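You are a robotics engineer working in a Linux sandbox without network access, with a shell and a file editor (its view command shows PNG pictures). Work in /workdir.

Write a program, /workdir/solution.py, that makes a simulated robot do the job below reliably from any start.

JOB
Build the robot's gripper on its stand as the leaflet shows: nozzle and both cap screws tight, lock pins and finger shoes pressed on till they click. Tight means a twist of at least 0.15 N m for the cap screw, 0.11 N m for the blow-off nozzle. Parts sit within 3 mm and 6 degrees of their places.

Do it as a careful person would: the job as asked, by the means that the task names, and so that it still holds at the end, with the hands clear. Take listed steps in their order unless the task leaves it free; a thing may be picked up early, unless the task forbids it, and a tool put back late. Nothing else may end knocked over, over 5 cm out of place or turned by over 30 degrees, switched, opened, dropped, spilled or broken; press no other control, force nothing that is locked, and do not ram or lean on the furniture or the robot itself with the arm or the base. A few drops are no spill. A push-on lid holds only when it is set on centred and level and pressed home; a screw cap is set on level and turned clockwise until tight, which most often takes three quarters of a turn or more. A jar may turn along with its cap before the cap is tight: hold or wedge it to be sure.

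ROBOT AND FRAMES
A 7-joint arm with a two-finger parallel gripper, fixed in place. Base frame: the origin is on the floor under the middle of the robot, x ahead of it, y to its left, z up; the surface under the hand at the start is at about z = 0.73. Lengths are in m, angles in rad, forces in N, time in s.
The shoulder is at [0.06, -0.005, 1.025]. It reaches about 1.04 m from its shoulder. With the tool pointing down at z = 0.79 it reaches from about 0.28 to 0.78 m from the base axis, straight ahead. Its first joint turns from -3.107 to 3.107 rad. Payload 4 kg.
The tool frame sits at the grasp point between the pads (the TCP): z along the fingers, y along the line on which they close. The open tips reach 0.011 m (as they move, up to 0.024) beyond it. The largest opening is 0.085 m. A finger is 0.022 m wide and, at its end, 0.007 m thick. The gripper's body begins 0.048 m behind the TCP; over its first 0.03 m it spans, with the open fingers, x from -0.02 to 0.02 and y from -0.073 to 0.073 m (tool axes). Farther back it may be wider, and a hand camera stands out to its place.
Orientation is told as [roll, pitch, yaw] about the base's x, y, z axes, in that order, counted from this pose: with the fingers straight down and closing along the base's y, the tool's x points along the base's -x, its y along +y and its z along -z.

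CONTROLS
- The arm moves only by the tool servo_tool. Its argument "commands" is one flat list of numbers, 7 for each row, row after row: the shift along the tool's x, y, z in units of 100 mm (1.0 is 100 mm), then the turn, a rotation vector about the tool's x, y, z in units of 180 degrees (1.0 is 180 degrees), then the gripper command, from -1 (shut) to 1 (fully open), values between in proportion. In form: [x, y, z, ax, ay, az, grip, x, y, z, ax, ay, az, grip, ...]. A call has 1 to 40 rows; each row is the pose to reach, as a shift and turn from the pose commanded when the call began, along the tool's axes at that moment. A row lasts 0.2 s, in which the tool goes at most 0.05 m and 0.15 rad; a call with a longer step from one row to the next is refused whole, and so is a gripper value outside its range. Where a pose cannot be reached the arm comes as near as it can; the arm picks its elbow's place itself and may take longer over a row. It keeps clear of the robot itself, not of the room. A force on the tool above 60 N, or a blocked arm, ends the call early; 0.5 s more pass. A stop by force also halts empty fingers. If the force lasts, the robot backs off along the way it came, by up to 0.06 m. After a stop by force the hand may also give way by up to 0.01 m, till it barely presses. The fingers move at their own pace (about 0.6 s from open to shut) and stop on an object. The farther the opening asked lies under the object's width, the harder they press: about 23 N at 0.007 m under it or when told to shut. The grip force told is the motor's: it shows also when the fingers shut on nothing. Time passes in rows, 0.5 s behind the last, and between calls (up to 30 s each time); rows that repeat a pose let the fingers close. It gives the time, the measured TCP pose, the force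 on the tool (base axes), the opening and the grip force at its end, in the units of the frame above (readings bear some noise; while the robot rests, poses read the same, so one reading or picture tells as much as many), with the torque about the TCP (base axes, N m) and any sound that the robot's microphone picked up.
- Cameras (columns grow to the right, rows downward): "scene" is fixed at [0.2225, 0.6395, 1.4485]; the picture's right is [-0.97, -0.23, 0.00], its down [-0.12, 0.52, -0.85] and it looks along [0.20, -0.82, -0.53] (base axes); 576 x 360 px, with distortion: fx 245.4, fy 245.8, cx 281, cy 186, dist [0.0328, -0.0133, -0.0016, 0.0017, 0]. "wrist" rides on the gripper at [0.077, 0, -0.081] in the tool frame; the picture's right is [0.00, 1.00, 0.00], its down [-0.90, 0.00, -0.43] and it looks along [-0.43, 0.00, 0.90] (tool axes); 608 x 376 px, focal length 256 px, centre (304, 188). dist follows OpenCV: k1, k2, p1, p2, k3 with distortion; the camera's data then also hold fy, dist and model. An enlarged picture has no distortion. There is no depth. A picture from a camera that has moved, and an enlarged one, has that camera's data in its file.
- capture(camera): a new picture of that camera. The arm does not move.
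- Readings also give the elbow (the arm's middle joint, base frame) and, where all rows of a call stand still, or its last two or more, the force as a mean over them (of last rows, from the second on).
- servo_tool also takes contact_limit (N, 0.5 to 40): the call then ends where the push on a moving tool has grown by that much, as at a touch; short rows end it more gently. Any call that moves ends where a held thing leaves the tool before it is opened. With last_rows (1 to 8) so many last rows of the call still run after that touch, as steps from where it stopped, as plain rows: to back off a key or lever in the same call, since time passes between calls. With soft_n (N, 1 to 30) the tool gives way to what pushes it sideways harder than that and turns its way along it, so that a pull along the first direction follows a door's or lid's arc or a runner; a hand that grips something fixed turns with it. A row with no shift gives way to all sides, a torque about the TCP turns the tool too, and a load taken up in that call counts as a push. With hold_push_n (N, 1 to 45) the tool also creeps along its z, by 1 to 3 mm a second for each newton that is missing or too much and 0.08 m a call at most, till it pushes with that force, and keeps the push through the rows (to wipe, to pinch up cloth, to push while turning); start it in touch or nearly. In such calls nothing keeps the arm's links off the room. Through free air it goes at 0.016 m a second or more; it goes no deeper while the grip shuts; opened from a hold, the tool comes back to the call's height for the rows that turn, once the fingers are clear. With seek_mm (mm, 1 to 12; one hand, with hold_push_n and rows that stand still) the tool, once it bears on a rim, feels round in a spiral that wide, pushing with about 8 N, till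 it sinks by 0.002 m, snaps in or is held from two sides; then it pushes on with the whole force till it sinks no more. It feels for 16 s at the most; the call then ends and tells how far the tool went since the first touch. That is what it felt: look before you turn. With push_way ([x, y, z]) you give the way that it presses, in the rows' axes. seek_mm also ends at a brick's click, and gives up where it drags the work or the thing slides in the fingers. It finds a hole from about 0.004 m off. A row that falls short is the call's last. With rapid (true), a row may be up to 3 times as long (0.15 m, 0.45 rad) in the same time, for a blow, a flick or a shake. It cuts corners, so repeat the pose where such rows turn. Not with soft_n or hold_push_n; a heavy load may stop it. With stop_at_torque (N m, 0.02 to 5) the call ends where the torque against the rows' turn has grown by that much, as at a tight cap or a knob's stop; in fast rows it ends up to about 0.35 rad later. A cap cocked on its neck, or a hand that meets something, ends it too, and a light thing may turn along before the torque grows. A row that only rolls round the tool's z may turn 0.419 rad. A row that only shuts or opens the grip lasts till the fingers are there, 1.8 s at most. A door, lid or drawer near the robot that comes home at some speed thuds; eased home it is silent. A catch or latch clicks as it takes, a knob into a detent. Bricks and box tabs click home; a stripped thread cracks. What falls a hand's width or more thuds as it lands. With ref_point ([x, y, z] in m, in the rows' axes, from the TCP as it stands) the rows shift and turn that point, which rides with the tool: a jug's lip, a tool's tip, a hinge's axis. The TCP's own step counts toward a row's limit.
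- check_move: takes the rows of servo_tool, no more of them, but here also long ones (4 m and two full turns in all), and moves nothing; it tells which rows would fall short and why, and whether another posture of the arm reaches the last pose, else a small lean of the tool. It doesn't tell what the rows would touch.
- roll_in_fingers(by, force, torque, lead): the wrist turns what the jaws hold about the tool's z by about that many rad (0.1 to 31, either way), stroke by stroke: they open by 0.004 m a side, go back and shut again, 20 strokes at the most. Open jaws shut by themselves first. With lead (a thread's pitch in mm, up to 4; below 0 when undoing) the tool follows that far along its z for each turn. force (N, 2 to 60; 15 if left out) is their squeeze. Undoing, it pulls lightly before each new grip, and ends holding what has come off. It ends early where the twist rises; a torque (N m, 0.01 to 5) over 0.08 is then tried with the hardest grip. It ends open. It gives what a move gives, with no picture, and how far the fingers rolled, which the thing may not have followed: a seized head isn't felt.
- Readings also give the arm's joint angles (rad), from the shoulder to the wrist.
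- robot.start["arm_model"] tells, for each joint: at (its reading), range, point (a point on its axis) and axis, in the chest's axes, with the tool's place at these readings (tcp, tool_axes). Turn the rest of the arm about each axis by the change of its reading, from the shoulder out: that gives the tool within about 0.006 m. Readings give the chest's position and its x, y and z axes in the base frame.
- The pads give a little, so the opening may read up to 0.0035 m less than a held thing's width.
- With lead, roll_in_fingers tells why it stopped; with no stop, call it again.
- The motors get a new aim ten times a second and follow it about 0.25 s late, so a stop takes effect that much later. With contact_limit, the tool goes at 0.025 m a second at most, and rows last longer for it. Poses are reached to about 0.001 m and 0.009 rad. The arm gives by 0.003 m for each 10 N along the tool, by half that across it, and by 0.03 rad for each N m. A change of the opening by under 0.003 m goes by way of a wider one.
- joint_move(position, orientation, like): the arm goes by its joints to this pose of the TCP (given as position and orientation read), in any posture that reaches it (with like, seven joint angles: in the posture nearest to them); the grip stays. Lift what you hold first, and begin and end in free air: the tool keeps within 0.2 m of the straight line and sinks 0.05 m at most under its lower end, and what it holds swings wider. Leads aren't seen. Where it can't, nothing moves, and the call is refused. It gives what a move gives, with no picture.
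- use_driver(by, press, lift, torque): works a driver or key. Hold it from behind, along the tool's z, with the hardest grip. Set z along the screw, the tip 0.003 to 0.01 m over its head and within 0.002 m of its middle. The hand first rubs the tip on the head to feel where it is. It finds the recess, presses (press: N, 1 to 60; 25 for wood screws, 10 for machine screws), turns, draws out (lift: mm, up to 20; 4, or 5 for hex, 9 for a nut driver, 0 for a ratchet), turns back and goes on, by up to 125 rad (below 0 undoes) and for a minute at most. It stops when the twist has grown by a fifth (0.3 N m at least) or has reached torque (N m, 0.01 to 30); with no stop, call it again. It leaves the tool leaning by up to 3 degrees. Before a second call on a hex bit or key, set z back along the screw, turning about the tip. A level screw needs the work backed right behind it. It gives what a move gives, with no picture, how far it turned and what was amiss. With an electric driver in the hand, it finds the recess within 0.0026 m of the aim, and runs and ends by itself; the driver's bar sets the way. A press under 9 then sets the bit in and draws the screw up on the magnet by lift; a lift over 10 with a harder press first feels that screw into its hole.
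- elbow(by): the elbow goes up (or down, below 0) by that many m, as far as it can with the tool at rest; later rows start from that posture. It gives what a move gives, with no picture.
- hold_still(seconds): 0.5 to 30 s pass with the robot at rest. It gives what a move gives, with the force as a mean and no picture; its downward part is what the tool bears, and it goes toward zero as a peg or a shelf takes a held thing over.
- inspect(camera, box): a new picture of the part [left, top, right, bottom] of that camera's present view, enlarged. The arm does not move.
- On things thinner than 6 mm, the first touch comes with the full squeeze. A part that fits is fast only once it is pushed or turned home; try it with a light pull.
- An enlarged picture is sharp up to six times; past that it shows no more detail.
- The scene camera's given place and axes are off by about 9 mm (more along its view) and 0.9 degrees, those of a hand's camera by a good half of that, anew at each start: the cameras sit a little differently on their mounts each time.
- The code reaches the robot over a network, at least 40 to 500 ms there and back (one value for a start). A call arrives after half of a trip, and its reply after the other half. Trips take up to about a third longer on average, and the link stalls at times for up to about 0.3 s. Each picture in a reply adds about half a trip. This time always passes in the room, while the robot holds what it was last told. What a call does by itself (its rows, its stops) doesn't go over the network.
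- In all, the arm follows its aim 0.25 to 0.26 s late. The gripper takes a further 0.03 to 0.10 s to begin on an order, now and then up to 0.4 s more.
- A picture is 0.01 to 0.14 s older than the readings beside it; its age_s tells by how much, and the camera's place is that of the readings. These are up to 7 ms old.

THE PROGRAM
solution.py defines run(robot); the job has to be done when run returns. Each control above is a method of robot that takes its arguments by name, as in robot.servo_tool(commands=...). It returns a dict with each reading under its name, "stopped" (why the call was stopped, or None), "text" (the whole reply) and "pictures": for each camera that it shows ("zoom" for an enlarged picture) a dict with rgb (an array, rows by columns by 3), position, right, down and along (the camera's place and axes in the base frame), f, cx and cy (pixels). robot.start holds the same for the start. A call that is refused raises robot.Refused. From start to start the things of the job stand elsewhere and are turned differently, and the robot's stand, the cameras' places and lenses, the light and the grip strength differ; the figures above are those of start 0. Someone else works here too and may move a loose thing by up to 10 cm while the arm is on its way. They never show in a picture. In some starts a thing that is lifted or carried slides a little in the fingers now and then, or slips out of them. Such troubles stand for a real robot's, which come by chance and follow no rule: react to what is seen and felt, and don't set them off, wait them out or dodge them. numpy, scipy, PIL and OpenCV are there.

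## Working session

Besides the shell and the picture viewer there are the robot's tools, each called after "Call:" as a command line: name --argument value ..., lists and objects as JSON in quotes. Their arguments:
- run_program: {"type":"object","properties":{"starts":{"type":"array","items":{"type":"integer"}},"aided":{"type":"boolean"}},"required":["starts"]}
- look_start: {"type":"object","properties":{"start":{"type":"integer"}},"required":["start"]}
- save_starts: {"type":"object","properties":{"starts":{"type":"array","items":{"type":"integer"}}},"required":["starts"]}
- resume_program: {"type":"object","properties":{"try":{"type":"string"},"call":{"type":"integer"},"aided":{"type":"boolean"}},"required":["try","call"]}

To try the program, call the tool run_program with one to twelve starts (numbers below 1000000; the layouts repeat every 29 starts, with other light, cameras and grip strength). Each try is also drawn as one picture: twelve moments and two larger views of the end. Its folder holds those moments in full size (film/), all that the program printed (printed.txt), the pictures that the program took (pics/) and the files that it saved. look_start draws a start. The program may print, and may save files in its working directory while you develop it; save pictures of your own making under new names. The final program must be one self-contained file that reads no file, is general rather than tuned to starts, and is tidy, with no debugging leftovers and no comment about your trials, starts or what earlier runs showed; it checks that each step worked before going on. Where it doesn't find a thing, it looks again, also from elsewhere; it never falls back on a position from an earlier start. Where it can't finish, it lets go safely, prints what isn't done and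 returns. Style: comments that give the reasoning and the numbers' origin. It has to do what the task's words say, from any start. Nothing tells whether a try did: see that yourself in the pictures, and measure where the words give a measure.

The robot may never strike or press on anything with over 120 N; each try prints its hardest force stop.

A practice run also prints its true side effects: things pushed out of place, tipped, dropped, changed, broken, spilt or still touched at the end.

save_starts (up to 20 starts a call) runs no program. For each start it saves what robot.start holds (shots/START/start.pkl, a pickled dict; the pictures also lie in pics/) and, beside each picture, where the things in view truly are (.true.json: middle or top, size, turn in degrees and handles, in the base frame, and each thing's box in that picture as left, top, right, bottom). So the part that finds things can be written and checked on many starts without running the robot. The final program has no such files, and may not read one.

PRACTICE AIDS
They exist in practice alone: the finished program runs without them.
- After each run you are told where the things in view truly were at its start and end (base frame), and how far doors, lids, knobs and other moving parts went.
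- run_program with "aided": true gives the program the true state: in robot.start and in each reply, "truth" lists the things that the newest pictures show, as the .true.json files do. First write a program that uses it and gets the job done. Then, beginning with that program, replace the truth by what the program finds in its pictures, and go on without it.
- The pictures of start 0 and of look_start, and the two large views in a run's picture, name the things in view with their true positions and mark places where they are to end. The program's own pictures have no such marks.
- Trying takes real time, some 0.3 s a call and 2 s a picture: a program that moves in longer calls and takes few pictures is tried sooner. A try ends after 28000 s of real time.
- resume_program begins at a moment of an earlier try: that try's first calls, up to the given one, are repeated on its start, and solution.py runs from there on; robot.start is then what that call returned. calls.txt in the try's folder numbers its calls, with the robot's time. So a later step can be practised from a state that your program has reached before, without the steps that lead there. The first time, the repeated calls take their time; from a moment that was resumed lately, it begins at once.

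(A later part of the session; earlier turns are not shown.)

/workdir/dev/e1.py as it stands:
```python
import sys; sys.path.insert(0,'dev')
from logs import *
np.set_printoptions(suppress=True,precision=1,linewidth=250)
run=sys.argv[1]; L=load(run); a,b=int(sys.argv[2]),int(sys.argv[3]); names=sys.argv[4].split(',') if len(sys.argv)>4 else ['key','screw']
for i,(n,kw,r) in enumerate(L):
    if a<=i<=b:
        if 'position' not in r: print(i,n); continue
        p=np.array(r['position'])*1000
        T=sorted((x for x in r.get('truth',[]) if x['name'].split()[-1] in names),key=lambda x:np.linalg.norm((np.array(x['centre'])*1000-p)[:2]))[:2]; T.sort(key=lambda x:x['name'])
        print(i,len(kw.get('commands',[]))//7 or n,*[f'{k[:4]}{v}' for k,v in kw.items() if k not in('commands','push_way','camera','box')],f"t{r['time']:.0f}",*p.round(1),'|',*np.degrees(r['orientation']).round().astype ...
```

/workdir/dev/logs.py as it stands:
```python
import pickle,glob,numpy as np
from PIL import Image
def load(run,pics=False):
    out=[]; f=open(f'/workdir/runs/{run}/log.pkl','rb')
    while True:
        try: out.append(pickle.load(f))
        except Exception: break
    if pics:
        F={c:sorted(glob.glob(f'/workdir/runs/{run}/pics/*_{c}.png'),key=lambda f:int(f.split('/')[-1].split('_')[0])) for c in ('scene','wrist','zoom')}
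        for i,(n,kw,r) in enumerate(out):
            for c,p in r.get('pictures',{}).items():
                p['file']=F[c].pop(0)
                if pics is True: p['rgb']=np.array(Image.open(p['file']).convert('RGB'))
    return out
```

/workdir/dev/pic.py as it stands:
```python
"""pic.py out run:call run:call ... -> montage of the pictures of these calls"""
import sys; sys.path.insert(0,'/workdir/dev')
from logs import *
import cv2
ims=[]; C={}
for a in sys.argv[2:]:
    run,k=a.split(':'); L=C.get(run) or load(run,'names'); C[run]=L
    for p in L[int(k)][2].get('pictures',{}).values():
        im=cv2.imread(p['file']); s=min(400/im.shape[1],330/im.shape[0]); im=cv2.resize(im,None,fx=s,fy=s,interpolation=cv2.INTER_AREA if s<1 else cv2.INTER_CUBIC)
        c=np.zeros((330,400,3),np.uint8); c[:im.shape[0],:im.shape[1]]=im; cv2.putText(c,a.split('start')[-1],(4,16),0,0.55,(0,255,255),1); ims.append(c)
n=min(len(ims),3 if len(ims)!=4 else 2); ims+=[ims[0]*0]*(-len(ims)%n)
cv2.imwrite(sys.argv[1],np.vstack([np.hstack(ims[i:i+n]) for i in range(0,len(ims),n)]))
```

Call:
run_program --starts '[41,44,46,48,50,52,63,72,82,170,86,33]' --aided true

```text
start 41: the program ran to its end; ended at 1822 s after 783 calls; force stops 1, the hardest at 60 N; side effects: none; picture: runs/029_start41/film.png
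truly, at the start (base frame, m): adapter plate middle [0.426, -0.345, 0.737], turned -63.0 degrees; gripper body middle [0.613, -0.247, 0.756], turned -22.0 degrees; steel dowel middle [0.513, 0.072, 0.743], turned 24.0 degrees; jaw sensor middle [0.744, -0.035, 0.751], turned 167.0 degrees; gripper finger middle [0.58, -0.439, 0.758], turned 43.0 degrees; steel dowel middle [0.651, 0.063, 0.743], turned -170.0 degrees; jaw sensor middle [0.492, 0.272, 0.751], turned 129.0 degrees; gripper finger middle [0.76, -0.147, 0.758], turned 129.0 degrees; cap screw middle [0.709, 0.103, 0.743], turned 67.0 degrees; lock pin middle [0.496, -0.114, 0.747], turned -43.0 degrees; finger shoe middle [0.649, 0.159, 0.767], turned 81.0 degrees; cap screw middle [0.553, 0.333, 0.743], turned -10.0 degrees; lock pin middle [0.493, 0.178, 0.747], turned 58.0 degrees; finger shoe middle [0.595, 0.16, 0.767], turned -1.0 degrees; blow-off nozzle middle [0.653, 0.119, 0.788], turned -90.0 degrees; t-handle hex key middle [0.748, -0.285, 0.796], turned -90.0 degrees
truly, at the end (base frame, m): adapter plate middle [0.615, -0.072, 0.777], turned -91.0 degrees; gripper body middle [0.604, -0.055, 0.81], turned -91.0 degrees; jaw sensor middle [0.581, -0.079, 0.815], turned 166.0 degrees; gripper finger middle [0.615, -0.022, 0.858], turned 89.0 degrees; jaw sensor middle [0.582, -0.031, 0.815], turned 99.0 degrees; gripper finger middle [0.614, -0.088, 0.858], turned -91.0 degrees; cap screw middle [0.614, -0.121, 0.787], turned -67.0 degrees; lock pin middle [0.615, -0.013, 0.841], turned -119.0 degrees; finger shoe middle [0.614, -0.075, 0.884], turned 89.0 degrees; cap screw middle [0.616, 0.011, 0.787], turned 42.0 degrees; lock pin middle [0.614, -0.097, 0.841], turned -48.0 degrees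; finger shoe middle [0.615, -0.035, 0.884], turned -91.0 degrees; blow-off nozzle middle [0.613, -0.153, 0.815], turned -118.0 degrees; t-handle hex key middle [0.749, -0.285, 0.796], turned -90.0 degrees; leaflet middle [0.933, -0.044, 0.863], turned -90.0 degrees
Trouble with tightening the screws: the screw binds 3 mm above its seat.
783 calls, cpu 119

start 44: the program ran to its end; ended at 1520 s after 594 calls; force stops 0; side effects: none; picture: runs/029_start44/film.png
truly, at the start (base frame, m): adapter plate middle [0.522, -0.249, 0.737], turned -120.0 degrees; gripper body middle [0.654, -0.251, 0.756], turned -96.0 degrees; steel dowel middle [0.625, 0.076, 0.753], turned -51.0 degrees; jaw sensor middle [0.776, 0.112, 0.751], turned -58.0 degrees; gripper finger middle [0.669, -0.431, 0.758], turned -73.0 degrees; steel dowel middle [0.532, -0.048, 0.743], turned 135.0 degrees; jaw sensor middle [0.604, 0.399, 0.751], turned -176.0 degrees; gripper finger middle [0.879, -0.291, 0.758], turned 45.0 degrees; cap screw middle [0.499, -0.044, 0.743], turned 30.0 degrees; lock pin middle [0.464, 0.276, 0.747], turned -148.0 degrees; finger shoe middle [0.596, 0.242, 0.767], turned -82.0 degrees; cap screw middle [0.639, -0.119, 0.753], turned -119.0 degrees; lock pin middle [0.445, 0.151, 0.747], turned 131.0 degrees; finger shoe middle [0.66, 0.226, 0.767], turned 15.0 degrees; blow-off nozzle middle [0.653, 0.169, 0.788], turned -90.0 degrees
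truly, at the end (base frame, m): adapter plate middle [0.615, -0.021, 0.777], turned -90.0 degrees; gripper body middle [0.654, -0.251, 0.756], turned -96.0 degrees; steel dowel middle [0.557, 0.301, 0.762], turned -101.0 degrees; jaw sensor middle [0.776, 0.112, 0.751], turned -58.0 degrees; gripper finger middle [0.669, -0.431, 0.758], turned -73.0 degrees; jaw sensor middle [0.604, 0.399, 0.751], turned -176.0 degrees; lock pin middle [0.464, 0.276, 0.747], turned -148.0 degrees; finger shoe middle [0.596, 0.242, 0.767], turned -82.0 degrees; cap screw middle [0.557, 0.169, 0.76], turned -44.0 degrees; lock pin middle [0.445, 0.151, 0.747], turned 131.0 degrees; finger shoe middle [0.66, 0.226, 0.767], turned 15.0 degrees; blow-off nozzle middle [0.653, 0.169, 0.788], turned -90.0 degrees; leaflet middle [0.926, 0.084, 0.863], turned -97.0 degrees; tablet computer middle [0.9, 0.445, 0.734], turned -84.0 degrees
Trouble with mounting the left dowel: the dowel could not be taken up.
Trouble with mounting the left dowel: the dowel could not be taken up.
Trouble with mounting the left dowel: the dowel could not be taken up.
Trouble with mounting the left dowel: the dowel could not be taken up.
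Trouble with mounting the left dowel: the dowel could not be taken up.
Trouble with mounting the left dowel: the dowel could not be taken up.
Trouble with mounting the left dowel: the dowel could not be taken up.
Trouble with mounting the left dowel: the dowel could not be taken up.
Not done: mounting the left dowel, mounting the right dowel, mounting the body, mounting the left screw, mounting the right screw, tightening the screws, putting the key back, mounting the nozzle, tightening the nozzle, mounting the left sensor, mounting the right sensor, mounting the left finger, mounting the right finger, mounting the left pin, mounting the right pin, mounting the left shoe, mounting the right shoe.
594 calls, cpu 560

start 46: the program ran to its end; ended at 2092 s after 950 calls; force stops 0; side effects: none; picture: runs/029_start46/film.png
truly, at the start (base frame, m): adapter plate middle [0.424, -0.052, 0.737], turned 2.0 degrees; gripper body middle [0.651, -0.22, 0.756], turned -86.0 degrees; steel dowel middle [0.582, 0.41, 0.743], turned -8.0 degrees; jaw sensor middle [0.7, 0.276, 0.751], turned -133.0 degrees; gripper finger middle [0.753, 0.094, 0.758], turned -31.0 degrees; steel dowel middle [0.582, -0.002, 0.753], turned -12.0 degrees; jaw sensor middle [0.644, 0.147, 0.751], turned -156.0 degrees; gripper finger middle [0.565, -0.36, 0.758], turned -19.0 degrees; cap screw middle [0.684, 0.08, 0.743], turned 17.0 degrees; lock pin middle [0.515, 0.232, 0.747], turned 68.0 degrees; finger shoe middle [0.648, 0.304, 0.767], turned 36.0 degrees; cap screw middle [0.5, 0.014, 0.743], turned 72.0 degrees; lock pin middle [0.542, 0.394, 0.747], turned -12.0 degrees; finger shoe middle [0.602, 0.202, 0.767], turned -125.0 degrees; blow-off nozzle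 middle [0.653, 0.219, 0.788], turned -90.0 degrees
truly, at the end (base frame, m): adapter plate middle [0.615, 0.028, 0.777], turned -91.0 degrees; gripper body middle [0.604, 0.045, 0.81], turned -91.0 degrees; jaw sensor middle [0.582, 0.07, 0.815], turned -135.0 degrees; gripper finger middle [0.615, 0.078, 0.858], turned 89.0 degrees; jaw sensor middle [0.581, 0.022, 0.815], turned 128.0 degrees; gripper finger middle [0.614, 0.012, 0.858], turned -91.0 degrees; cap screw middle [0.616, 0.111, 0.787], turned 99.0 degrees; lock pin middle [0.614, 0.003, 0.841], turned 158.0 degrees; finger shoe middle [0.614, 0.025, 0.884], turned 90.0 degrees; lock pin middle [0.615, 0.087, 0.841], turned -13.0 degrees; finger shoe middle [0.615, 0.065, 0.884], turned -90.0 degrees; blow-off nozzle middle [0.613, -0.053, 0.815], turned -116.0 degrees; t-handle hex key middle [0.749, -0.185, 0.796], turned -90.0 degrees; leaflet middle [0.923, 0.036, 0.863], turned -97.0 degrees
Trouble with tightening the screws: the key does not go into the screw.
Trouble with putting the key back: the key is not seen in its holder.
Trouble with mounting the left finger: the finger has left the fingers.
Trouble with mounting the left finger: the finger has left the fingers.
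950 calls, cpu 163

start 48: the program ran to its end; ended at 1544 s after 667 calls; force stops 0; side effects: none; picture: runs/029_start48/film.png
truly, at the start (base frame, m): adapter plate middle [0.404, -0.072, 0.737], turned -16.0 degrees; gripper body middle [0.579, -0.429, 0.756], turned -31.0 degrees; steel dowel middle [0.57, 0.056, 0.753], turned 40.0 degrees; jaw sensor middle [0.708, 0.105, 0.751], turned -58.0 degrees; gripper finger middle [0.431, -0.227, 0.758], turned 170.0 degrees; steel dowel middle [0.601, 0.128, 0.753], turned 124.0 degrees; jaw sensor middle [0.721, 0.26, 0.751], turned -53.0 degrees; gripper finger middle [0.621, -0.215, 0.758], turned 107.0 degrees; cap screw middle [0.57, 0.026, 0.753], turned -140.0 degrees; lock pin middle [0.46, 0.025, 0.747], turned -177.0 degrees; finger shoe middle [0.613, 0.317, 0.767], turned 161.0 degrees; lock pin middle [0.695, -0.011, 0.747], turned -67.0 degrees; finger shoe middle [0.655, 0.321, 0.767], turned -170.0 degrees; blow-off nozzle middle [0.653, 0.219, 0.788], turned -90.0 degrees; t-handle hex key middle [0.748, -0.185, 0.796], turned -90.0 degrees
truly, at the end (base frame, m): adapter plate middle [0.615, 0.029, 0.777], turned -90.0 degrees; gripper body middle [0.605, 0.045, 0.81], turned -90.0 degrees; jaw sensor middle [0.583, 0.069, 0.815], turned -74.0 degrees; gripper finger middle [0.615, 0.012, 0.858], turned -90.0 degrees; jaw sensor middle [0.582, 0.022, 0.815], turned -68.0 degrees; gripper finger middle [0.616, 0.078, 0.858], turned 89.0 degrees; cap screw middle [0.615, -0.021, 0.787], turned 94.0 degrees; lock pin middle [0.616, 0.087, 0.841], turned -88.0 degrees; finger shoe middle [0.615, 0.025, 0.884], turned 89.0 degrees; cap screw middle [0.615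, 0.111, 0.787], turned -173.0 degrees; lock pin middle [0.615, 0.003, 0.841], turned 23.0 degrees; finger shoe middle [0.616, 0.065, 0.884], turned -91.0 degrees; blow-off nozzle middle [0.615, -0.053, 0.815], turned -103.0 degrees; t-handle hex key middle [0.746, -0.185, 0.796], turned -90.0 degrees; leaflet middle [0.906, -0.038, 0.863], turned -93.0 degrees
667 calls, cpu 139

start 50: the program ran to its end; ended at 1297 s after 609 calls; force stops 0; side effects: none; picture: runs/029_start50/film.png
truly, at the start (base frame, m): adapter plate middle [0.39, -0.21, 0.737], turned -144.0 degrees; gripper body middle [0.637, -0.408, 0.756], turned -80.0 degrees; steel dowel middle [0.497, 0.114, 0.743], turned -51.0 degrees; jaw sensor middle [0.51, -0.014, 0.751], turned -2.0 degrees; gripper finger middle [0.786, -0.19, 0.758], turned 66.0 degrees; steel dowel middle [0.626, -0.056, 0.753], turned 91.0 degrees; jaw sensor middle [0.507, 0.084, 0.751], turned 80.0 degrees; gripper finger middle [0.903, -0.452, 0.758], turned -172.0 degrees; cap screw middle [0.711, -0.191, 0.743], turned 64.0 degrees; lock pin middle [0.691, 0.309, 0.747], turned -173.0 degrees; finger shoe middle [0.606, 0.207, 0.767], turned 99.0 degrees; cap screw middle [0.632, -0.183, 0.753], turned -122.0 degrees; lock pin middle [0.588, 0.025, 0.747], turned -13.0 degrees; finger shoe middle [0.604, 0.104, 0.767], turned 134.0 degrees; blow-off nozzle middle [0.653, 0.069, 0.788], turned -90.0 degrees
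truly, at the end (base frame, m): adapter plate middle [0.615, -0.121, 0.777], turned -90.0 degrees; gripper body middle [0.637, -0.408, 0.756], turned -80.0 degrees; steel dowel middle [0.604, -0.067, 0.787], turned -6.0 degrees; jaw sensor middle [0.51, -0.014, 0.751], turned -2.0 degrees; gripper finger middle [0.786, -0.19, 0.758], turned 66.0 degrees; steel dowel middle [0.562, 0.196, 0.763], turned -173.0 degrees; jaw sensor middle [0.507, 0.084, 0.751], turned 80.0 degrees; gripper finger middle [0.903, -0.452, 0.758], turned -172.0 degrees; cap screw middle [0.711, -0.191, 0.743], turned 64.0 degrees; lock pin middle [0.691, 0.309, 0.747], turned -173.0 degrees; finger shoe middle [0.606, 0.207, 0.767], turned 99.0 degrees; cap screw middle [0.557, 0.113, 0.76], turned -29.0 degrees; lock pin middle [0.588, 0.025, 0.747], turned -13.0 degrees; finger shoe middle [0.604, 0.104, 0.767], turned 134.0 degrees; blow-off nozzle middle [0.653, 0.069, 0.788], turned -90.0 degrees
Trouble with mounting the right dowel: the dowel has left the fingers.
Trouble with mounting the right dowel: the dowel is not to be seen.
Trouble with mounting the right dowel: the dowel is not to be seen.
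Trouble with mounting the right dowel: the dowel is not to be seen.
Trouble with mounting the right dowel: the dowel is not to be seen.
Trouble with mounting the right dowel: the dowel is not to be seen.
Trouble with mounting the right dowel: the dowel is not to be seen.
Trouble with mounting the right dowel: the dowel is not to be seen.
Not done: mounting the right dowel, mounting the body, mounting the left screw, mounting the right screw, tightening the screws, putting the key back, mounting the nozzle, tightening the nozzle, mounting the left sensor, mounting the right sensor, mounting the left finger, mounting the right finger, mounting the left pin, mounting the right pin, mounting the left shoe, mounting the right shoe.
609 calls, cpu 349

start 52: the program ran to its end; ended at 2427 s after 974 calls; force stops 0; side effects: none; picture: runs/029_start52/film.png
truly, at the start (base frame, m): adapter plate middle [0.473, -0.045, 0.737], turned -77.0 degrees; gripper body middle [0.616, -0.259, 0.756], turned -32.0 degrees; steel dowel middle [0.727, 0.307, 0.743], turned 156.0 degrees; jaw sensor middle [0.53, 0.025, 0.751], turned -136.0 degrees; gripper finger middle [0.713, -0.408, 0.758], turned 170.0 degrees; steel dowel middle [0.719, 0.25, 0.743], turned -27.0 degrees; jaw sensor middle [0.486, 0.195, 0.751], turned 6.0 degrees; gripper finger middle [0.477, -0.417, 0.758], turned -41.0 degrees; cap screw middle [0.457, -0.009, 0.757], turned 110.0 degrees; lock pin middle [0.486, 0.097, 0.747], turned -145.0 degrees; finger shoe middle [0.61, 0.283, 0.767], turned 105.0 degrees; lock pin middle [0.724, 0.159, 0.747], turned 92.0 degrees; finger shoe middle [0.557, 0.221, 0.767], turned -163.0 degrees; blow-off nozzle middle [0.653, 0.219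, 0.788], turned -90.0 degrees; t-handle hex key middle [0.748, -0.185, 0.796], turned -90.0 degrees
truly, at the end (base frame, m): adapter plate middle [0.615, 0.029, 0.777], turned -90.0 degrees; gripper body middle [0.604, 0.045, 0.81], turned -90.0 degrees; jaw sensor middle [0.582, 0.069, 0.815], turned -136.0 degrees; gripper finger middle [0.615, 0.078, 0.858], turned 90.0 degrees; jaw sensor middle [0.582, 0.021, 0.815], turned -24.0 degrees; gripper finger middle [0.615, 0.012, 0.858], turned -91.0 degrees; cap screw middle [0.615, 0.111, 0.787], turned -140.0 degrees; lock pin middle [0.615, 0.087, 0.841], turned -71.0 degrees; finger shoe middle [0.615, 0.065, 0.884], turned 90.0 degrees; lock pin middle [0.615, 0.003, 0.841], turned 167.0 degrees; finger shoe middle [0.615, 0.025, 0.884], turned -91.0 degrees; blow-off nozzle middle [0.616, -0.053, 0.815], turned -101.0 degrees; t-handle hex key middle [0.746, -0.185, 0.796], turned -90.0 degrees; leaflet middle [0.903, 0.104, 0.863], turned -90.0 degrees
Trouble with tightening the screws: the key has slid to the finger tips.
Trouble with tightening the screws: the key has slid to the finger tips.
Trouble with tightening the screws: the hex key stays 29 mm above its place.
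974 calls, cpu 174

start 63: the program ran to its end; ended at 1716 s after 671 calls; force stops 1, the hardest at 60 N; side effects: none; picture: runs/029_start63/film.png
truly, at the start (base frame, m): adapter plate middle [0.42, -0.384, 0.737], turned 80.0 degrees; gripper body middle [0.654, -0.285, 0.756], turned -64.0 degrees; steel dowel middle [0.632, 0.05, 0.743], turned 179.0 degrees; jaw sensor middle [0.555, 0.326, 0.751], turned 163.0 degrees; gripper finger middle [0.623, -0.448, 0.758], turned 71.0 degrees; steel dowel middle [0.461, -0.021, 0.743], turned -17.0 degrees; jaw sensor middle [0.477, 0.143, 0.751], turned 70.0 degrees; gripper finger middle [0.485, -0.159, 0.758], turned 122.0 degrees; cap screw middle [0.616, -0.144, 0.753], turned -68.0 degrees; lock pin middle [0.516, -0.049, 0.747], turned 106.0 degrees; finger shoe middle [0.605, 0.215, 0.767], turned 114.0 degrees; cap screw middle [0.471, 0.007, 0.743], turned 86.0 degrees; lock pin middle [0.519, 0.148, 0.747], turned -150.0 degrees; finger shoe middle [0.651, 0.229, 0.767], turned -29.0 degrees; blow-off nozzle middle [0.653, 0.119, 0.788], turned -90.0 degrees; t-handle hex key middle [0.748, -0.285, 0.796], turned -90.0 degrees
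truly, at the end (base frame, m): adapter plate middle [0.615, -0.072, 0.777], turned -90.0 degrees; gripper body middle [0.604, -0.055, 0.81], turned -90.0 degrees; jaw sensor middle [0.582, -0.031, 0.815], turned 148.0 degrees; gripper finger middle [0.616, -0.088, 0.858], turned -90.0 degrees; jaw sensor middle [0.582, -0.079, 0.815], turned 55.0 degrees; gripper finger middle [0.615, -0.022, 0.858], turned 90.0 degrees; cap screw middle [0.616, -0.121, 0.787], turned -174.0 degrees; lock pin middle [0.615, -0.013, 0.841], turned -13.0 degrees; finger shoe middle [0.615, -0.035, 0.884], turned 91.0 degrees; cap screw middle [0.615, 0.011, 0.787], turned 171.0 degrees; lock pin middle [0.616, -0.097, 0.841], turned -74.0 degrees; finger shoe middle [0.616, -0.075, 0.884], turned -90.0 degrees; blow-off nozzle middle [0.616, -0.153, 0.815], turned -117.0 degrees; t-handle hex key middle [0.746, -0.285, 0.796], turned -90.0 degrees; leaflet middle [0.944, -0.055, 0.863], turned -85.0 degrees
671 calls, cpu 216

start 72: the program ran to its end; ended at 1829 s after 809 calls; force stops 0; side effects: none; picture: runs/029_start72/film.png
truly, at the start (base frame, m): adapter plate middle [0.557, -0.382, 0.737], turned 15.0 degrees; gripper body middle [0.469, -0.248, 0.756], turned -15.0 degrees; steel dowel middle [0.606, 0.257, 0.743], turned 139.0 degrees; jaw sensor middle [0.709, 0.063, 0.751], turned 71.0 degrees; gripper finger middle [0.675, -0.29, 0.758], turned -79.0 degrees; steel dowel middle [0.516, -0.068, 0.743], turned 132.0 degrees; gripper finger middle [0.845, -0.407, 0.758], turned 144.0 degrees; cap screw middle [0.656, -0.071, 0.753], turned 85.0 degrees; lock pin middle [0.784, -0.027, 0.747], turned 107.0 degrees; finger shoe middle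 [0.639, 0.128, 0.767], turned -95.0 degrees; cap screw middle [0.779, -0.187, 0.743], turned 15.0 degrees; lock pin middle [0.63, -0.021, 0.758], turned -125.0 degrees; finger shoe middle [0.593, 0.167, 0.767], turned -159.0 degrees; blow-off nozzle middle [0.653, 0.069, 0.788], turned -90.0 degrees
truly, at the end (base frame, m): adapter plate middle [0.615, -0.122, 0.777], turned -90.0 degrees; gripper body middle [0.605, -0.105, 0.81], turned -90.0 degrees; jaw sensor middle [0.583, -0.081, 0.815], turned 71.0 degrees; gripper finger middle [0.616, -0.072, 0.858], turned 90.0 degrees; jaw sensor middle [0.583, -0.129, 0.815], turned -45.0 degrees; gripper finger middle [0.615, -0.138, 0.858], turned -90.0 degrees; lock pin middle [0.615, -0.147, 0.841], turned -178.0 degrees; finger shoe middle [0.616, -0.085, 0.884], turned -91.0 degrees; cap screw middle [0.616, -0.171, 0.787], turned 112.0 degrees; lock pin middle [0.616, -0.063, 0.841], turned 32.0 degrees; finger shoe middle [0.615, -0.125, 0.884], turned 91.0 degrees; blow-off nozzle middle [0.616, -0.203, 0.815], turned -119.0 degrees; t-handle hex key middle [0.746, -0.335, 0.796], turned -90.0 degrees; leaflet middle [0.928, -0.016, 0.863], turned -91.0 degrees
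809 calls, cpu 140

start 82: the program ran to its end; ended at 1770 s after 778 calls; force stops 0; side effects: none; picture: runs/029_start82/film.png
truly, at the start (base frame, m): adapter plate middle [0.505, -0.268, 0.737], turned -174.0 degrees; gripper body middle [0.607, -0.119, 0.756], turned -63.0 degrees; steel dowel middle [0.595, 0.156, 0.743], turned -26.0 degrees; jaw sensor middle [0.789, -0.032, 0.751], turned -8.0 degrees; gripper finger middle [0.855, -0.365, 0.758], turned 167.0 degrees; steel dowel middle [0.711, 0.117, 0.743], turned 14.0 degrees; jaw sensor middle [0.73, -0.131, 0.751], turned -134.0 degrees; gripper finger middle [0.838, -0.419, 0.758], turned -50.0 degrees; cap screw middle [0.784, 0.106, 0.743], turned -9.0 degrees; lock pin middle [0.605, 0.081, 0.747], turned 140.0 degrees; finger shoe middle [0.715, 0.254, 0.767], turned -46.0 degrees; cap screw middle [0.555, 0.203, 0.743], turned 122.0 degrees; lock pin middle [0.561, 0.376, 0.747], turned -60.0 degrees; finger shoe middle [0.669, 0.208, 0.767], turned -96.0 degrees; blow-off nozzle middle [0.753, 0.169, 0.788], turned -90.0 degrees
truly, at the end (base frame, m): adapter plate middle [0.715, -0.022, 0.777], turned -91.0 degrees; gripper body middle [0.704, -0.005, 0.81], turned -91.0 degrees; jaw sensor middle [0.682, -0.029, 0.815], turned -9.0 degrees; gripper finger middle [0.715, -0.039, 0.858], turned -91.0 degrees; jaw sensor middle [0.682, 0.019, 0.815], turned -78.0 degrees; gripper finger middle [0.716, 0.027, 0.858], turned 89.0 degrees; cap screw middle [0.716, 0.061, 0.787], turned -154.0 degrees; lock pin middle [0.716, 0.036, 0.841], turned -131.0 degrees; finger shoe middle [0.715, -0.026, 0.884], turned -91.0 degrees; cap screw middle [0.714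, -0.071, 0.787], turned 6.0 degrees; lock pin middle [0.715, -0.048, 0.841], turned 180.0 degrees; finger shoe middle [0.716, 0.014, 0.884], turned -92.0 degrees; blow-off nozzle middle [0.713, -0.103, 0.815], turned -103.0 degrees; t-handle hex key middle [0.849, -0.235, 0.796], turned -90.0 degrees; leaflet middle [1.0, 0.044, 0.863], turned -102.0 degrees
778 calls, cpu 117

start 170: the program ran to its end; ended at 2195 s after 914 calls; force stops 0; side effects: none; picture: runs/029_start170/film.png
truly, at the start (base frame, m): adapter plate middle [0.546, -0.375, 0.737], turned 81.0 degrees; gripper body middle [0.667, -0.166, 0.756], turned -107.0 degrees; steel dowel middle [0.739, 0.162, 0.743], turned -71.0 degrees; jaw sensor middle [0.526, 0.087, 0.751], turned 23.0 degrees; gripper finger middle [0.558, -0.15, 0.758], turned -143.0 degrees; steel dowel middle [0.527, -0.009, 0.743], turned -3.0 degrees; jaw sensor middle [0.63, 0.152, 0.751], turned 28.0 degrees; gripper finger middle [0.764, -0.273, 0.758], turned -70.0 degrees; cap screw middle [0.614, 0.099, 0.745], turned 46.0 degrees; lock pin middle [0.71, 0.05, 0.747], turned 169.0 degrees; finger shoe middle [0.642, 0.328, 0.767], turned -61.0 degrees; cap screw middle [0.58, -0.099, 0.743], turned 154.0 degrees; lock pin middle [0.73, 0.199, 0.747], turned 138.0 degrees; finger shoe middle [0.589, 0.269, 0.767], turned 148.0 degrees; blow-off nozzle middle [0.653, 0.219, 0.788], turned -90.0 degrees; t-handle hex key middle [0.748, -0.185, 0.796], turned -90.0 degrees
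truly, at the end (base frame, m): adapter plate middle [0.614, 0.029, 0.777], turned -92.0 degrees; gripper body middle [0.604, 0.045, 0.81], turned -92.0 degrees; jaw sensor middle [0.526, 0.087, 0.751], turned 23.0 degrees; gripper finger middle [0.558, -0.15, 0.758], turned -143.0 degrees; gripper finger middle [0.764, -0.273, 0.758], turned -70.0 degrees
Trouble with clearing the stand: the cap screw could not be taken up.
Trouble with clearing the stand: the cap screw could not be taken up.
Trouble with putting the key back: the hex key has left the fingers.
Trouble with putting the key back: the hex key is not to be seen.
Trouble with putting the key back: the hex key is not to be seen.
Trouble with putting the key back: the hex key is not to be seen.
Trouble with putting the key back: the hex key is not to be seen.
Trouble with putting the key back: the hex key is not to be seen.
Trouble with putting the key back: the hex key is not to be seen.
 1827, in build
    self.free_hand()
    ~~~~~~~~~~~~~~^^
  File "solution.py", line 2133, in g
    if before: before(*a, **k)
               ~~~~~~^^^^^^^^^
  File "solution.py", line 2159, in trouble
    if OPT['n'] >= OPT.get('troubles', 7): raise RuntimeError('too many troubles')
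                                           ^^^^^^^^^^^^^^^^^^^^^^^^^^^^^^^^^^^^^^^
RuntimeError: too many troubles

914 calls, cpu 818

start 86: the program ran to its end; ended at 2885 s after 1133 calls; force stops 0; side effects: none; picture: runs/029_start86/film.png
truly, at the start (base frame, m): adapter plate middle [0.535, -0.312, 0.737], turned -98.0 degrees; gripper body middle [0.833, -0.067, 0.756], turned -88.0 degrees; steel dowel middle [0.646, 0.342, 0.743], turned -109.0 degrees; jaw sensor middle [0.562, -0.12, 0.751], turned -105.0 degrees; gripper finger middle [0.656, -0.231, 0.758], turned 17.0 degrees; jaw sensor middle [0.603, 0.061, 0.751], turned -103.0 degrees; gripper finger middle [0.737, -0.269, 0.758], turned 81.0 degrees; cap screw middle [0.683, -0.102, 0.753], turned 157.0 degrees; lock pin middle [0.785, 0.084, 0.756], turned 115.0 degrees; finger shoe middle [0.744, 0.228, 0.767], turned -121.0 degrees; cap screw middle [0.698, -0.185, 0.735], turned 46.0 degrees; lock pin middle [0.724, 0.286, 0.756], turned -80.0 degrees; finger shoe middle [0.679, 0.133, 0.767], turned -154.0 degrees; blow-off nozzle middle [0.753, 0.119, 0.788], turned -90.0 degrees
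truly, at the end (base frame, m): adapter plate middle [0.715, -0.071, 0.777], turned -91.0 degrees; gripper body middle [0.704, -0.055, 0.81], turned -91.0 degrees; jaw sensor middle [0.682, -0.03, 0.815], turned -91.0 degrees; gripper finger middle [0.715, -0.022, 0.858], turned 89.0 degrees; jaw sensor middle [0.681, -0.079, 0.815], turned -104.0 degrees; gripper finger middle [0.714, -0.088, 0.858], turned -90.0 degrees; lock pin middle [0.714, -0.097, 0.841], turned 40.0 degrees; finger shoe middle [0.715, -0.035, 0.884], turned 89.0 degrees; cap screw middle [0.714, -0.121, 0.787], turned -82.0 degrees; lock pin middle [0.715, -0.013, 0.841], turned 9.0 degrees; finger shoe middle [0.714, -0.075, 0.884], turned 90.0 degrees; blow-off nozzle middle [0.714, -0.153, 0.815], turned -116.0 degrees; t-handle hex key middle [0.846, -0.285, 0.796], turned -90.0 degrees; leaflet middle [0.988, -0.053, 0.863], turned -89.0 degrees
1133 calls, cpu 255

start 33: the program ran to its end; ended at 1714 s after 762 calls; force stops 0; side effects: none; picture: runs/029_start33/film.png
truly, at the start (base frame, m): adapter plate middle [0.351, -0.118, 0.737], turned -79.0 degrees; gripper body middle [0.61, -0.131, 0.756], turned -87.0 degrees; steel dowel middle [0.465, 0.342, 0.743], turned -29.0 degrees; jaw sensor middle [0.733, 0.392, 0.751], turned 24.0 degrees; gripper finger middle [0.527, -0.014, 0.758], turned -13.0 degrees; steel dowel middle [0.479, 0.075, 0.743], turned 149.0 degrees; jaw sensor middle [0.751, 0.162, 0.751], turned -57.0 degrees; gripper finger middle [0.663, -0.28, 0.758], turned 47.0 degrees; cap screw middle [0.62, 0.015, 0.753], turned -122.0 degrees; lock pin middle [0.427, 0.253, 0.747], turned -117.0 degrees; finger shoe middle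 [0.632, 0.389, 0.767], turned 27.0 degrees; cap screw middle [0.515, -0.075, 0.743], turned -21.0 degrees; lock pin middle [0.431, 0.356, 0.747], turned 60.0 degrees; finger shoe middle [0.573, 0.326, 0.767], turned 53.0 degrees; blow-off nozzle middle [0.653, 0.269, 0.788], turned -90.0 degrees
truly, at the end (base frame, m): adapter plate middle [0.615, 0.078, 0.777], turned -91.0 degrees; gripper body middle [0.604, 0.095, 0.81], turned -90.0 degrees; jaw sensor middle [0.582, 0.118, 0.815], turned -6.0 degrees; gripper finger middle [0.615, 0.061, 0.858], turned -90.0 degrees; jaw sensor middle [0.582, 0.071, 0.815], turned -80.0 degrees; gripper finger middle [0.615, 0.127, 0.858], turned 90.0 degrees; cap screw middle [0.615, 0.161, 0.787], turned -133.0 degrees; lock pin middle [0.615, 0.136, 0.84], turned -57.0 degrees; finger shoe middle [0.615, 0.074, 0.884], turned 89.0 degrees; lock pin middle [0.614, 0.052, 0.84], turned 104.0 degrees; finger shoe middle [0.615, 0.114, 0.884], turned 90.0 degrees; blow-off nozzle middle [0.614, -0.003, 0.815], turned -117.0 degrees; t-handle hex key middle [0.747, -0.136, 0.796], turned -90.0 degrees; leaflet middle [0.953, 0.047, 0.863], turned -89.0 degrees
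Trouble with mounting the left finger: the finger has left the fingers.
762 calls, cpu 100
```

```bash
cd /workdir; awk '/== 1 /{p=1} p' runs/029_start44/trace.txt | cut -c1-170 | head -70
```

```text
[69 144s cpu46] == 1 clearing the stand
[73 170s cpu46]  measure cap screw [114.  24.  22.] b0.91 err [-0.6  0.9 -1. ] tilt 0/0
[73 170s cpu47]  measure cap screw [114.  24.  23.] b0.82 err [-0.6  0.8 -0. ] tilt 0/0
[73 170s cpu48]  plan 0/0 w13 o25/25 c0.1/0.0 at[-4. -7.]
[82 188s cpu48]  pick True width 13.1
[84 194s cpu48]  hold [0. 0. 0.] 0.0deg err [-0.2  1.5  0.2] tilt 0/0
[88 201s cpu48]  lowered [ 0.5  0.3 -3. ] F [ 0.6 -1.1  0. ]
[94 210s cpu49]  measure dowel [-81.  10.  21.] b0.80 err [-0.7  1.1 -2. ] tilt 0/0
[94 210s cpu49]  measure dowel [-81.  10.  23.] b0.78 err [-0.6  1.1 -0. ] tilt 0/0
[94 210s cpu62]  plan 0/0 w10 o22/22 c0.8/0.0 at[-7. -7.]
[103 239s cpu62]  pick True width 9.6
[105 244s cpu62]  hold [0. 0. 0.] 0.0deg err [-1.   1.2  0.3] tilt 0/0
[109 251s cpu62]  lowered [-0.2 -0.3 -2.8] F [ 0.7  0.  -1.3]
[111 255s cpu62] == 2 mounting the plate
[115 263s cpu63]  measure adapter plate [243. -93.   5.] b0.73 err [-0.6  2.  -1.6] dyaw -0.3 tilt 0/0
[115 263s cpu63]  measure adapter plate [243. -94.   7.] b0.80 err [-0.8  2.   0.1] dyaw -0.3 tilt 0/0
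[115 263s cpu63]  plan 0/0 w54 o66/66 c0.2/0.3 at[ 0. -4.]
[123 279s cpu64]  pick True width 54.2
[125 284s cpu64]  hold [0. 0. 0.] 0.0deg err [0.1 1.  0.3] dyaw 0.4 tilt 0/0
[129 291s cpu64]    . servo_tool {'contact_limit': 7} | stopped in row 12: the force on the tool changed by as much as was asked; the commanded pose now lies on the row's
[129 291s cpu64]  lowered [ 0.3 -0.3  0.4] F [-0.3  0.2 -3.2]
[135 302s cpu64]  measure adapter plate [16. -0. 46.] b0.77 err [-0.6  1.4 -0.9] dyaw -0.3 tilt 0/0
[135 302s cpu64]  sits adapter plate True
[135 302s cpu64] == 3 mounting the left dowel
[141 313s cpu65]  measure dowel [-306.  -57.   32.] b0.47 err [-0.2  0.9 -0.4] tilt 0/0
[141 313s cpu65]  measure dowel [-306.  -57.   31.] b0.50 err [-0.1  0.9 -1. ] tilt 0/0
[141 313s cpu69]  measure dowel [-300.  -56.   47.] b0.67 err [ 1.7 -5.4 15.3] tilt 48/0
[141 313s cpu70]  measure dowel [-309.  -57.   30.] b0.56 err [-0.2  3.6 -2.3] tilt 46/0
[145 324s cpu70]  measure dowel [-299.  -56.   48.] b0.66 err [ 1.6 -5.8 16. ] tilt 49/0
[145 324s cpu70]  measure dowel [-299.  -55.   30.] b0.06 err [ 2.4 -6.  -2.4] tilt 49/0
[145 324s cpu70]  plan 49/0 w10 o22/22 c1.1/0.0 at[ 0. -7.]
[154 342s cpu70]  pick False width 22.0
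[158 351s cpu71]  measure dowel [-299.  -55.   49.] b0.67 err [ 1.8 -5.8 16.5] tilt 48/0
[158 351s cpu71]  measure dowel [-298.  -55.   30.] b0.05 err [ 2.7 -7.1 -2.3] tilt 48/0
[158 351s cpu71]  plan 48/0 w10 o22/22 c1.1/0.0 at[ 0. -7.]
[167 370s cpu71]  pick False width 22.1
[173 381s cpu72]  measure dowel [-299.  -55.   49.] b0.65 err [ 1.9 -6.3 16.9] tilt 48/0
[173 381s cpu72]  measure dowel [-298.  -54.   30.] b0.07 err [ 2.9 -7.  -2.3] tilt 48/0
[173 381s cpu87]  rescue NONE
[173 381s cpu133]  sweep [array([-314.7,  -31.4,   41.2]), array([-298.8,  -55.4,   41.2])] 40
[178 425s cpu133]  nudged
[182 430s cpu133]  measure dowel [-299.  -55.   48.] b0.67 err [ 2.1 -6.  16.1] tilt 48/0
[182 430s cpu133]  measure dowel [-297.  -55.   30.] b0.05 err [ 2.2 -7.8 -2.3] tilt 48/0
[182 430s cpu133]  plan 48/0 w10 o22/22 c1.1/0.0 at[ 0. -7.]
[191 450s cpu134]  pick False width 22.3
[191 450s cpu134] !! TROUBLE <run_path>.Trouble: the dowel could not be taken up
[193 453s cpu134] == 3 mounting the left dowel
[197 460s cpu134]  measure adapter plate [16.  0. 46.] b0.78 err [-0.6  1.4 -0.7] dyaw -0.3 tilt 0/0
[197 460s cpu134]  sits adapter plate True
[201 468s cpu134]  measure dowel [-299.  -55.   48.] b0.66 err [ 2.  -5.7 15.5] tilt 47/0
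[201 468s cpu135]  measure dowel [-298.  -55.   30.] b0.07 err [ 2.3 -7.3 -2.2] tilt 48/0
[201 468s cpu135]  plan 47/0 w10 o22/22 c1.1/0.0 at[ 0. -7.]
[210 486s cpu135]  pick False width 21.8
[216 498s cpu135]  measure dowel [-299.  -55.   47.] b0.66 err [ 2.1 -5.6 15.4] tilt 47/0
[216 498s cpu135]  measure dowel [-297.  -54.   30.] b0.04 err [ 3.5 -7.9 -2.2] tilt 47/0
[216 498s cpu136]  plan 47/0 w10 o22/22 c1.1/0.0 at[ 0. -7.]
[225 517s cpu136]  pick False width 22.1
[229 525s cpu136]  measure dowel [-299.  -55.   48.] b0.66 err [ 1.9 -5.7 16.3] tilt 47/0
[229 525s cpu136]  measure dowel [-306.  -59.   30.] b0.40 err [-1.6  0.8 -2.2] tilt 36/0
[229 525s cpu150]  rescue NONE
[229 525s cpu195]  sweep [array([-315.7,  -31.7,   40.5]), array([-299.3,  -55.4,   40.5])] 77
[234 570s cpu195]  nudged
[240 579s cpu195]  measure dowel [-299.  -55.   47.] b0.64 err [ 1.9 -5.6 15.3] tilt 46/0
[240 579s cpu196]  measure dowel [-297.  -54.   30.] b0.04 err [ 3.5 -7.8 -2.1] tilt 46/0
[240 579s cpu196]  plan 46/0 w10 o22/22 c1.0/0.0 at[ 0. -7.]
[249 598s cpu196]  pick False width 22.0
[249 598s cpu196] !! TROUBLE <run_path>.Trouble: the dowel could not be taken up
[251 602s cpu196] == 3 mounting the left dowel
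[255 609s cpu197]  measure adapter plate [16.  0. 46.] b0.78 err [-0.5  1.2 -0.7] dyaw -0.3 tilt 0/0
[255 609s cpu197]  sits adapter plate True
```

```bash
cd /workdir; grep -n "dowel" runs/029_start50/trace.txt | head -8 | cut -c1-170; awk '/== 4 /{p=1} p' runs/029_start50/trace.txt | cut -c1-170 | head -40
```

```text
20:[73 153s cpu52]  discover dowel [-49.  11.  23.] b0.85 [-219. -118.   13.] b0.55
28:[98 215s cpu55]  measure dowel [-49.  11.  21.] b0.75 err [-0.6 -0.1 -2.4] tilt 0/0
29:[98 215s cpu55]  measure dowel [-49.  11.  23.] b0.76 err [-0.7 -0.1 -0. ] tilt 0/0
36:[119 282s cpu86]  measure dowel [ 260. -230.   12.] b0.51 err [-0.4 -0.1 -0.9] tilt 0/0
37:[119 282s cpu86]  measure dowel [ 260. -230.   13.] b0.50 err [-0.7 -0.2  0. ] tilt 0/0
38:[119 282s cpu88]  measure dowel [ 260. -230.   12.] b0.51 err [-0.4 -0.1 -0.8] tilt 0/0
39:[119 282s cpu88]  measure dowel [ 260. -230.   13.] b0.50 err [-0.7 -0.2 -0. ] tilt 0/0
54:[156 357s cpu90] == 3 mounting the left dowel
[183 410s cpu94] == 4 mounting the right dowel
[189 421s cpu95]  measure dowel [-260.  -58.   32.] b0.48 err [-0.3 -1.7  0.3] tilt 0/0
[189 421s cpu95]  measure dowel [-261.  -58.   31.] b0.45 err [-0.2 -1.5 -1. ] tilt 0/0
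[189 421s cpu100]  measure dowel [-260.  -58.   32.] b0.39 err [-0.2 -1.7  0.2] tilt 0/0
[189 421s cpu100]  measure dowel [-261.  -58.   31.] b0.41 err [-0.1 -1.5 -1. ] tilt 0/0
[189 421s cpu100]  plan 0/0 w10 o22/22 c0.0/0.0 at[ 0. -7.]
[196 439s cpu101] !! TROUBLE <run_path>.Trouble: the dowel has left the fingers
[198 443s cpu101]  discover dowel
[204 450s cpu102]  discover dowel [-263.  -58.   31.] b0.61
[208 458s cpu102]  measure dowel [-261.  -58.   33.] b0.50 err [-0.4 -2.5  0.7] tilt 4/0
[208 458s cpu103]  measure dowel [-262.  -58.   31.] b0.40 err [-0.1 -1.4 -0.8] tilt 0/0
[208 458s cpu107]  measure dowel [-255.  -58.   48.] b0.60 err [-0.4 -8.4 16. ] tilt 50/0
[208 458s cpu107]  measure dowel [-253.  -57.   29.] b0.04 err [  0.8 -10.3  -2.5] tilt 50/0
[212 470s cpu108]  measure dowel [-255.  -58.   48.] b0.57 err [-0.7 -8.4 15.5] tilt 50/0
[212 470s cpu108]  measure dowel [-252.  -58.   29.] b0.00 err [ -0.2 -11.5  -2.5] tilt 50/0
[212 470s cpu112]  measure dowel [-261.  -59.   33.] b0.41 err [-1.  -2.3  0.7] tilt 0/0
[212 470s cpu113]  measure dowel [-261.  -58.   31.] b0.37 err [-0.9 -2.  -1. ] tilt 0/0
[212 470s cpu113] == 4 mounting the right dowel
[216 481s cpu113]  measure adapter plate [16.  0. 46.] b0.77 err [-0.4  0.1 -0.6] dyaw 0.0 tilt 0/0
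[216 481s cpu113]  sits adapter plate True
[220 488s cpu114]  measure dowel [-255.  -58.   48.] b0.57 err [-0.9 -8.6 16. ] tilt 50/0
[220 488s cpu114]  measure dowel [-258.  -60.   29.] b0.08 err [-2.3 -4.6 -2.5] tilt 50/0
[220 488s cpu119]  measure dowel [-255.  -58.   48.] b0.58 err [-0.9 -8.5 16. ] tilt 131/0
[220 488s cpu119]  measure dowel [-260.  -58.   40.] b0.49 err [-0.7 -3.5  7.7] tilt 129/0
[220 488s cpu120]  plan 59/72 w10 o22/22 c1.2/2.2 at[ 0. -2.]>0/0 w10 o22/22 c0.0/0.0 at[ 0. -7.]
[228 511s cpu120]  pick True width 9.8
[232 522s cpu121]  hold [0. 0. 0.] 0.0deg err [ -3.2   7.1 -16.9] tilt 0/131
[235 528s cpu121]  lowered [-0.3  0.1 -3.2] F [-0.1  1.2 -0.6]
[243 548s cpu121]  measure dowel [-306.  -59.   29.] b0.17 err [-6.3  5.3 -3.6] tilt 0/90
[243 548s cpu122]  measure dowel [-306.  -59.   31.] b0.16 err [-6.3  5.2 -2. ] tilt 0/90
[243 548s cpu126]  discover dowel
[249 561s cpu127]  discover dowel
[289 618s cpu156]  discover dowel
[289 618s cpu156] !! TROUBLE <run_path>.Trouble: the dowel is not to be seen
[291 649s cpu156]  discover dowel
[297 656s cpu157]  discover dowel
[347 767s cpu190]  measure dowel [421. 228.  12.] b0.21 err [ 238.7 -458.6  -44.8] tilt 90/0
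[347 767s cpu190]  measure dowel [417. 226.   5.] b0.15 err [ 236.5 -455.3  -52. ] tilt 90/0
[347 767s cpu195]  measure dowel [401. 231.  15.] b0.46 err [ 242.  -439.3  -41.7] tilt 131/0
[347 767s cpu195]  measure dowel [401. 232.  12.] b0.45 err [ 242.5 -438.7  -45.4] tilt 138/0
```

```bash
cd /workdir; python3 dev/pic.py /tmp/m.png 029_start44:{137..141} 029_start50:{185..189} 029_start50:{239..243} ; grep -n "\[19[0-6] \|\[23[0-9] " runs/029_start50/trace.txt | cut -c1-200; python3 dev/e1.py 029_start50 190 198 2>&1 | cut -c1-220
```

```text
71:[196 439s cpu101] !! TROUBLE <run_path>.Trouble: the dowel has left the fingers
91:[232 522s cpu121]  hold [0. 0. 0.] 0.0deg err [ -3.2   7.1 -16.9] tilt 0/131
92:[235 528s cpu121]  lowered [-0.3  0.1 -3.2] F [-0.1  1.2 -0.6]
190 17 t431 557.5 155.3 831.9 | 0 0 -165 F 0 0 0 w22.1  | screw 557 113 760 y-29 t0 | screw 711 -191 743 y64 t0
191 inspect
192 2 cont6 t433 557.0 154.8 812.1 | 0 0 -165 F 0 0 0 w22.1  | screw 557 113 760 y-29 t0 | screw 711 -191 743 y64 t0
193 3 cont6 t434 557.3 155.0 806.7 | 0 0 -165 F 0 0 0 w22.1  | screw 557 113 760 y-29 t0 | screw 711 -191 743 y64 t0
194 10 cont6 t437 557.9 155.3 787.3 | 0 0 -165 F 0 0 1 w22.1  | screw 557 113 760 y-29 t0 | screw 711 -191 743 y64 t0
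195 1 t438 557.8 156.1 787.7 | 0 0 -165 F -1 2 0 w10.2  | screw 557 113 760 y-29 t0 | screw 711 -191 743 y64 t0
196 4 cont20 t439 557.8 155.4 807.3 | 0 0 -165 F -1 1 0 w0.0  | screw 557 113 760 y-29 t0 | screw 711 -191 743 y64 t0
197 1 t440 557.4 155.5 807.1 | 0 0 -165 F 0 1 -1 w7.8  | screw 557 113 760 y-29 t0 | screw 711 -191 743 y64 t0
198 4 cont15 t443 557.7 154.9 851.7 | 0 0 -165 F 1 -1 0 w7.8  | screw 557 113 760 y-29 t0 | screw 711 -191 743 y64 t0
```

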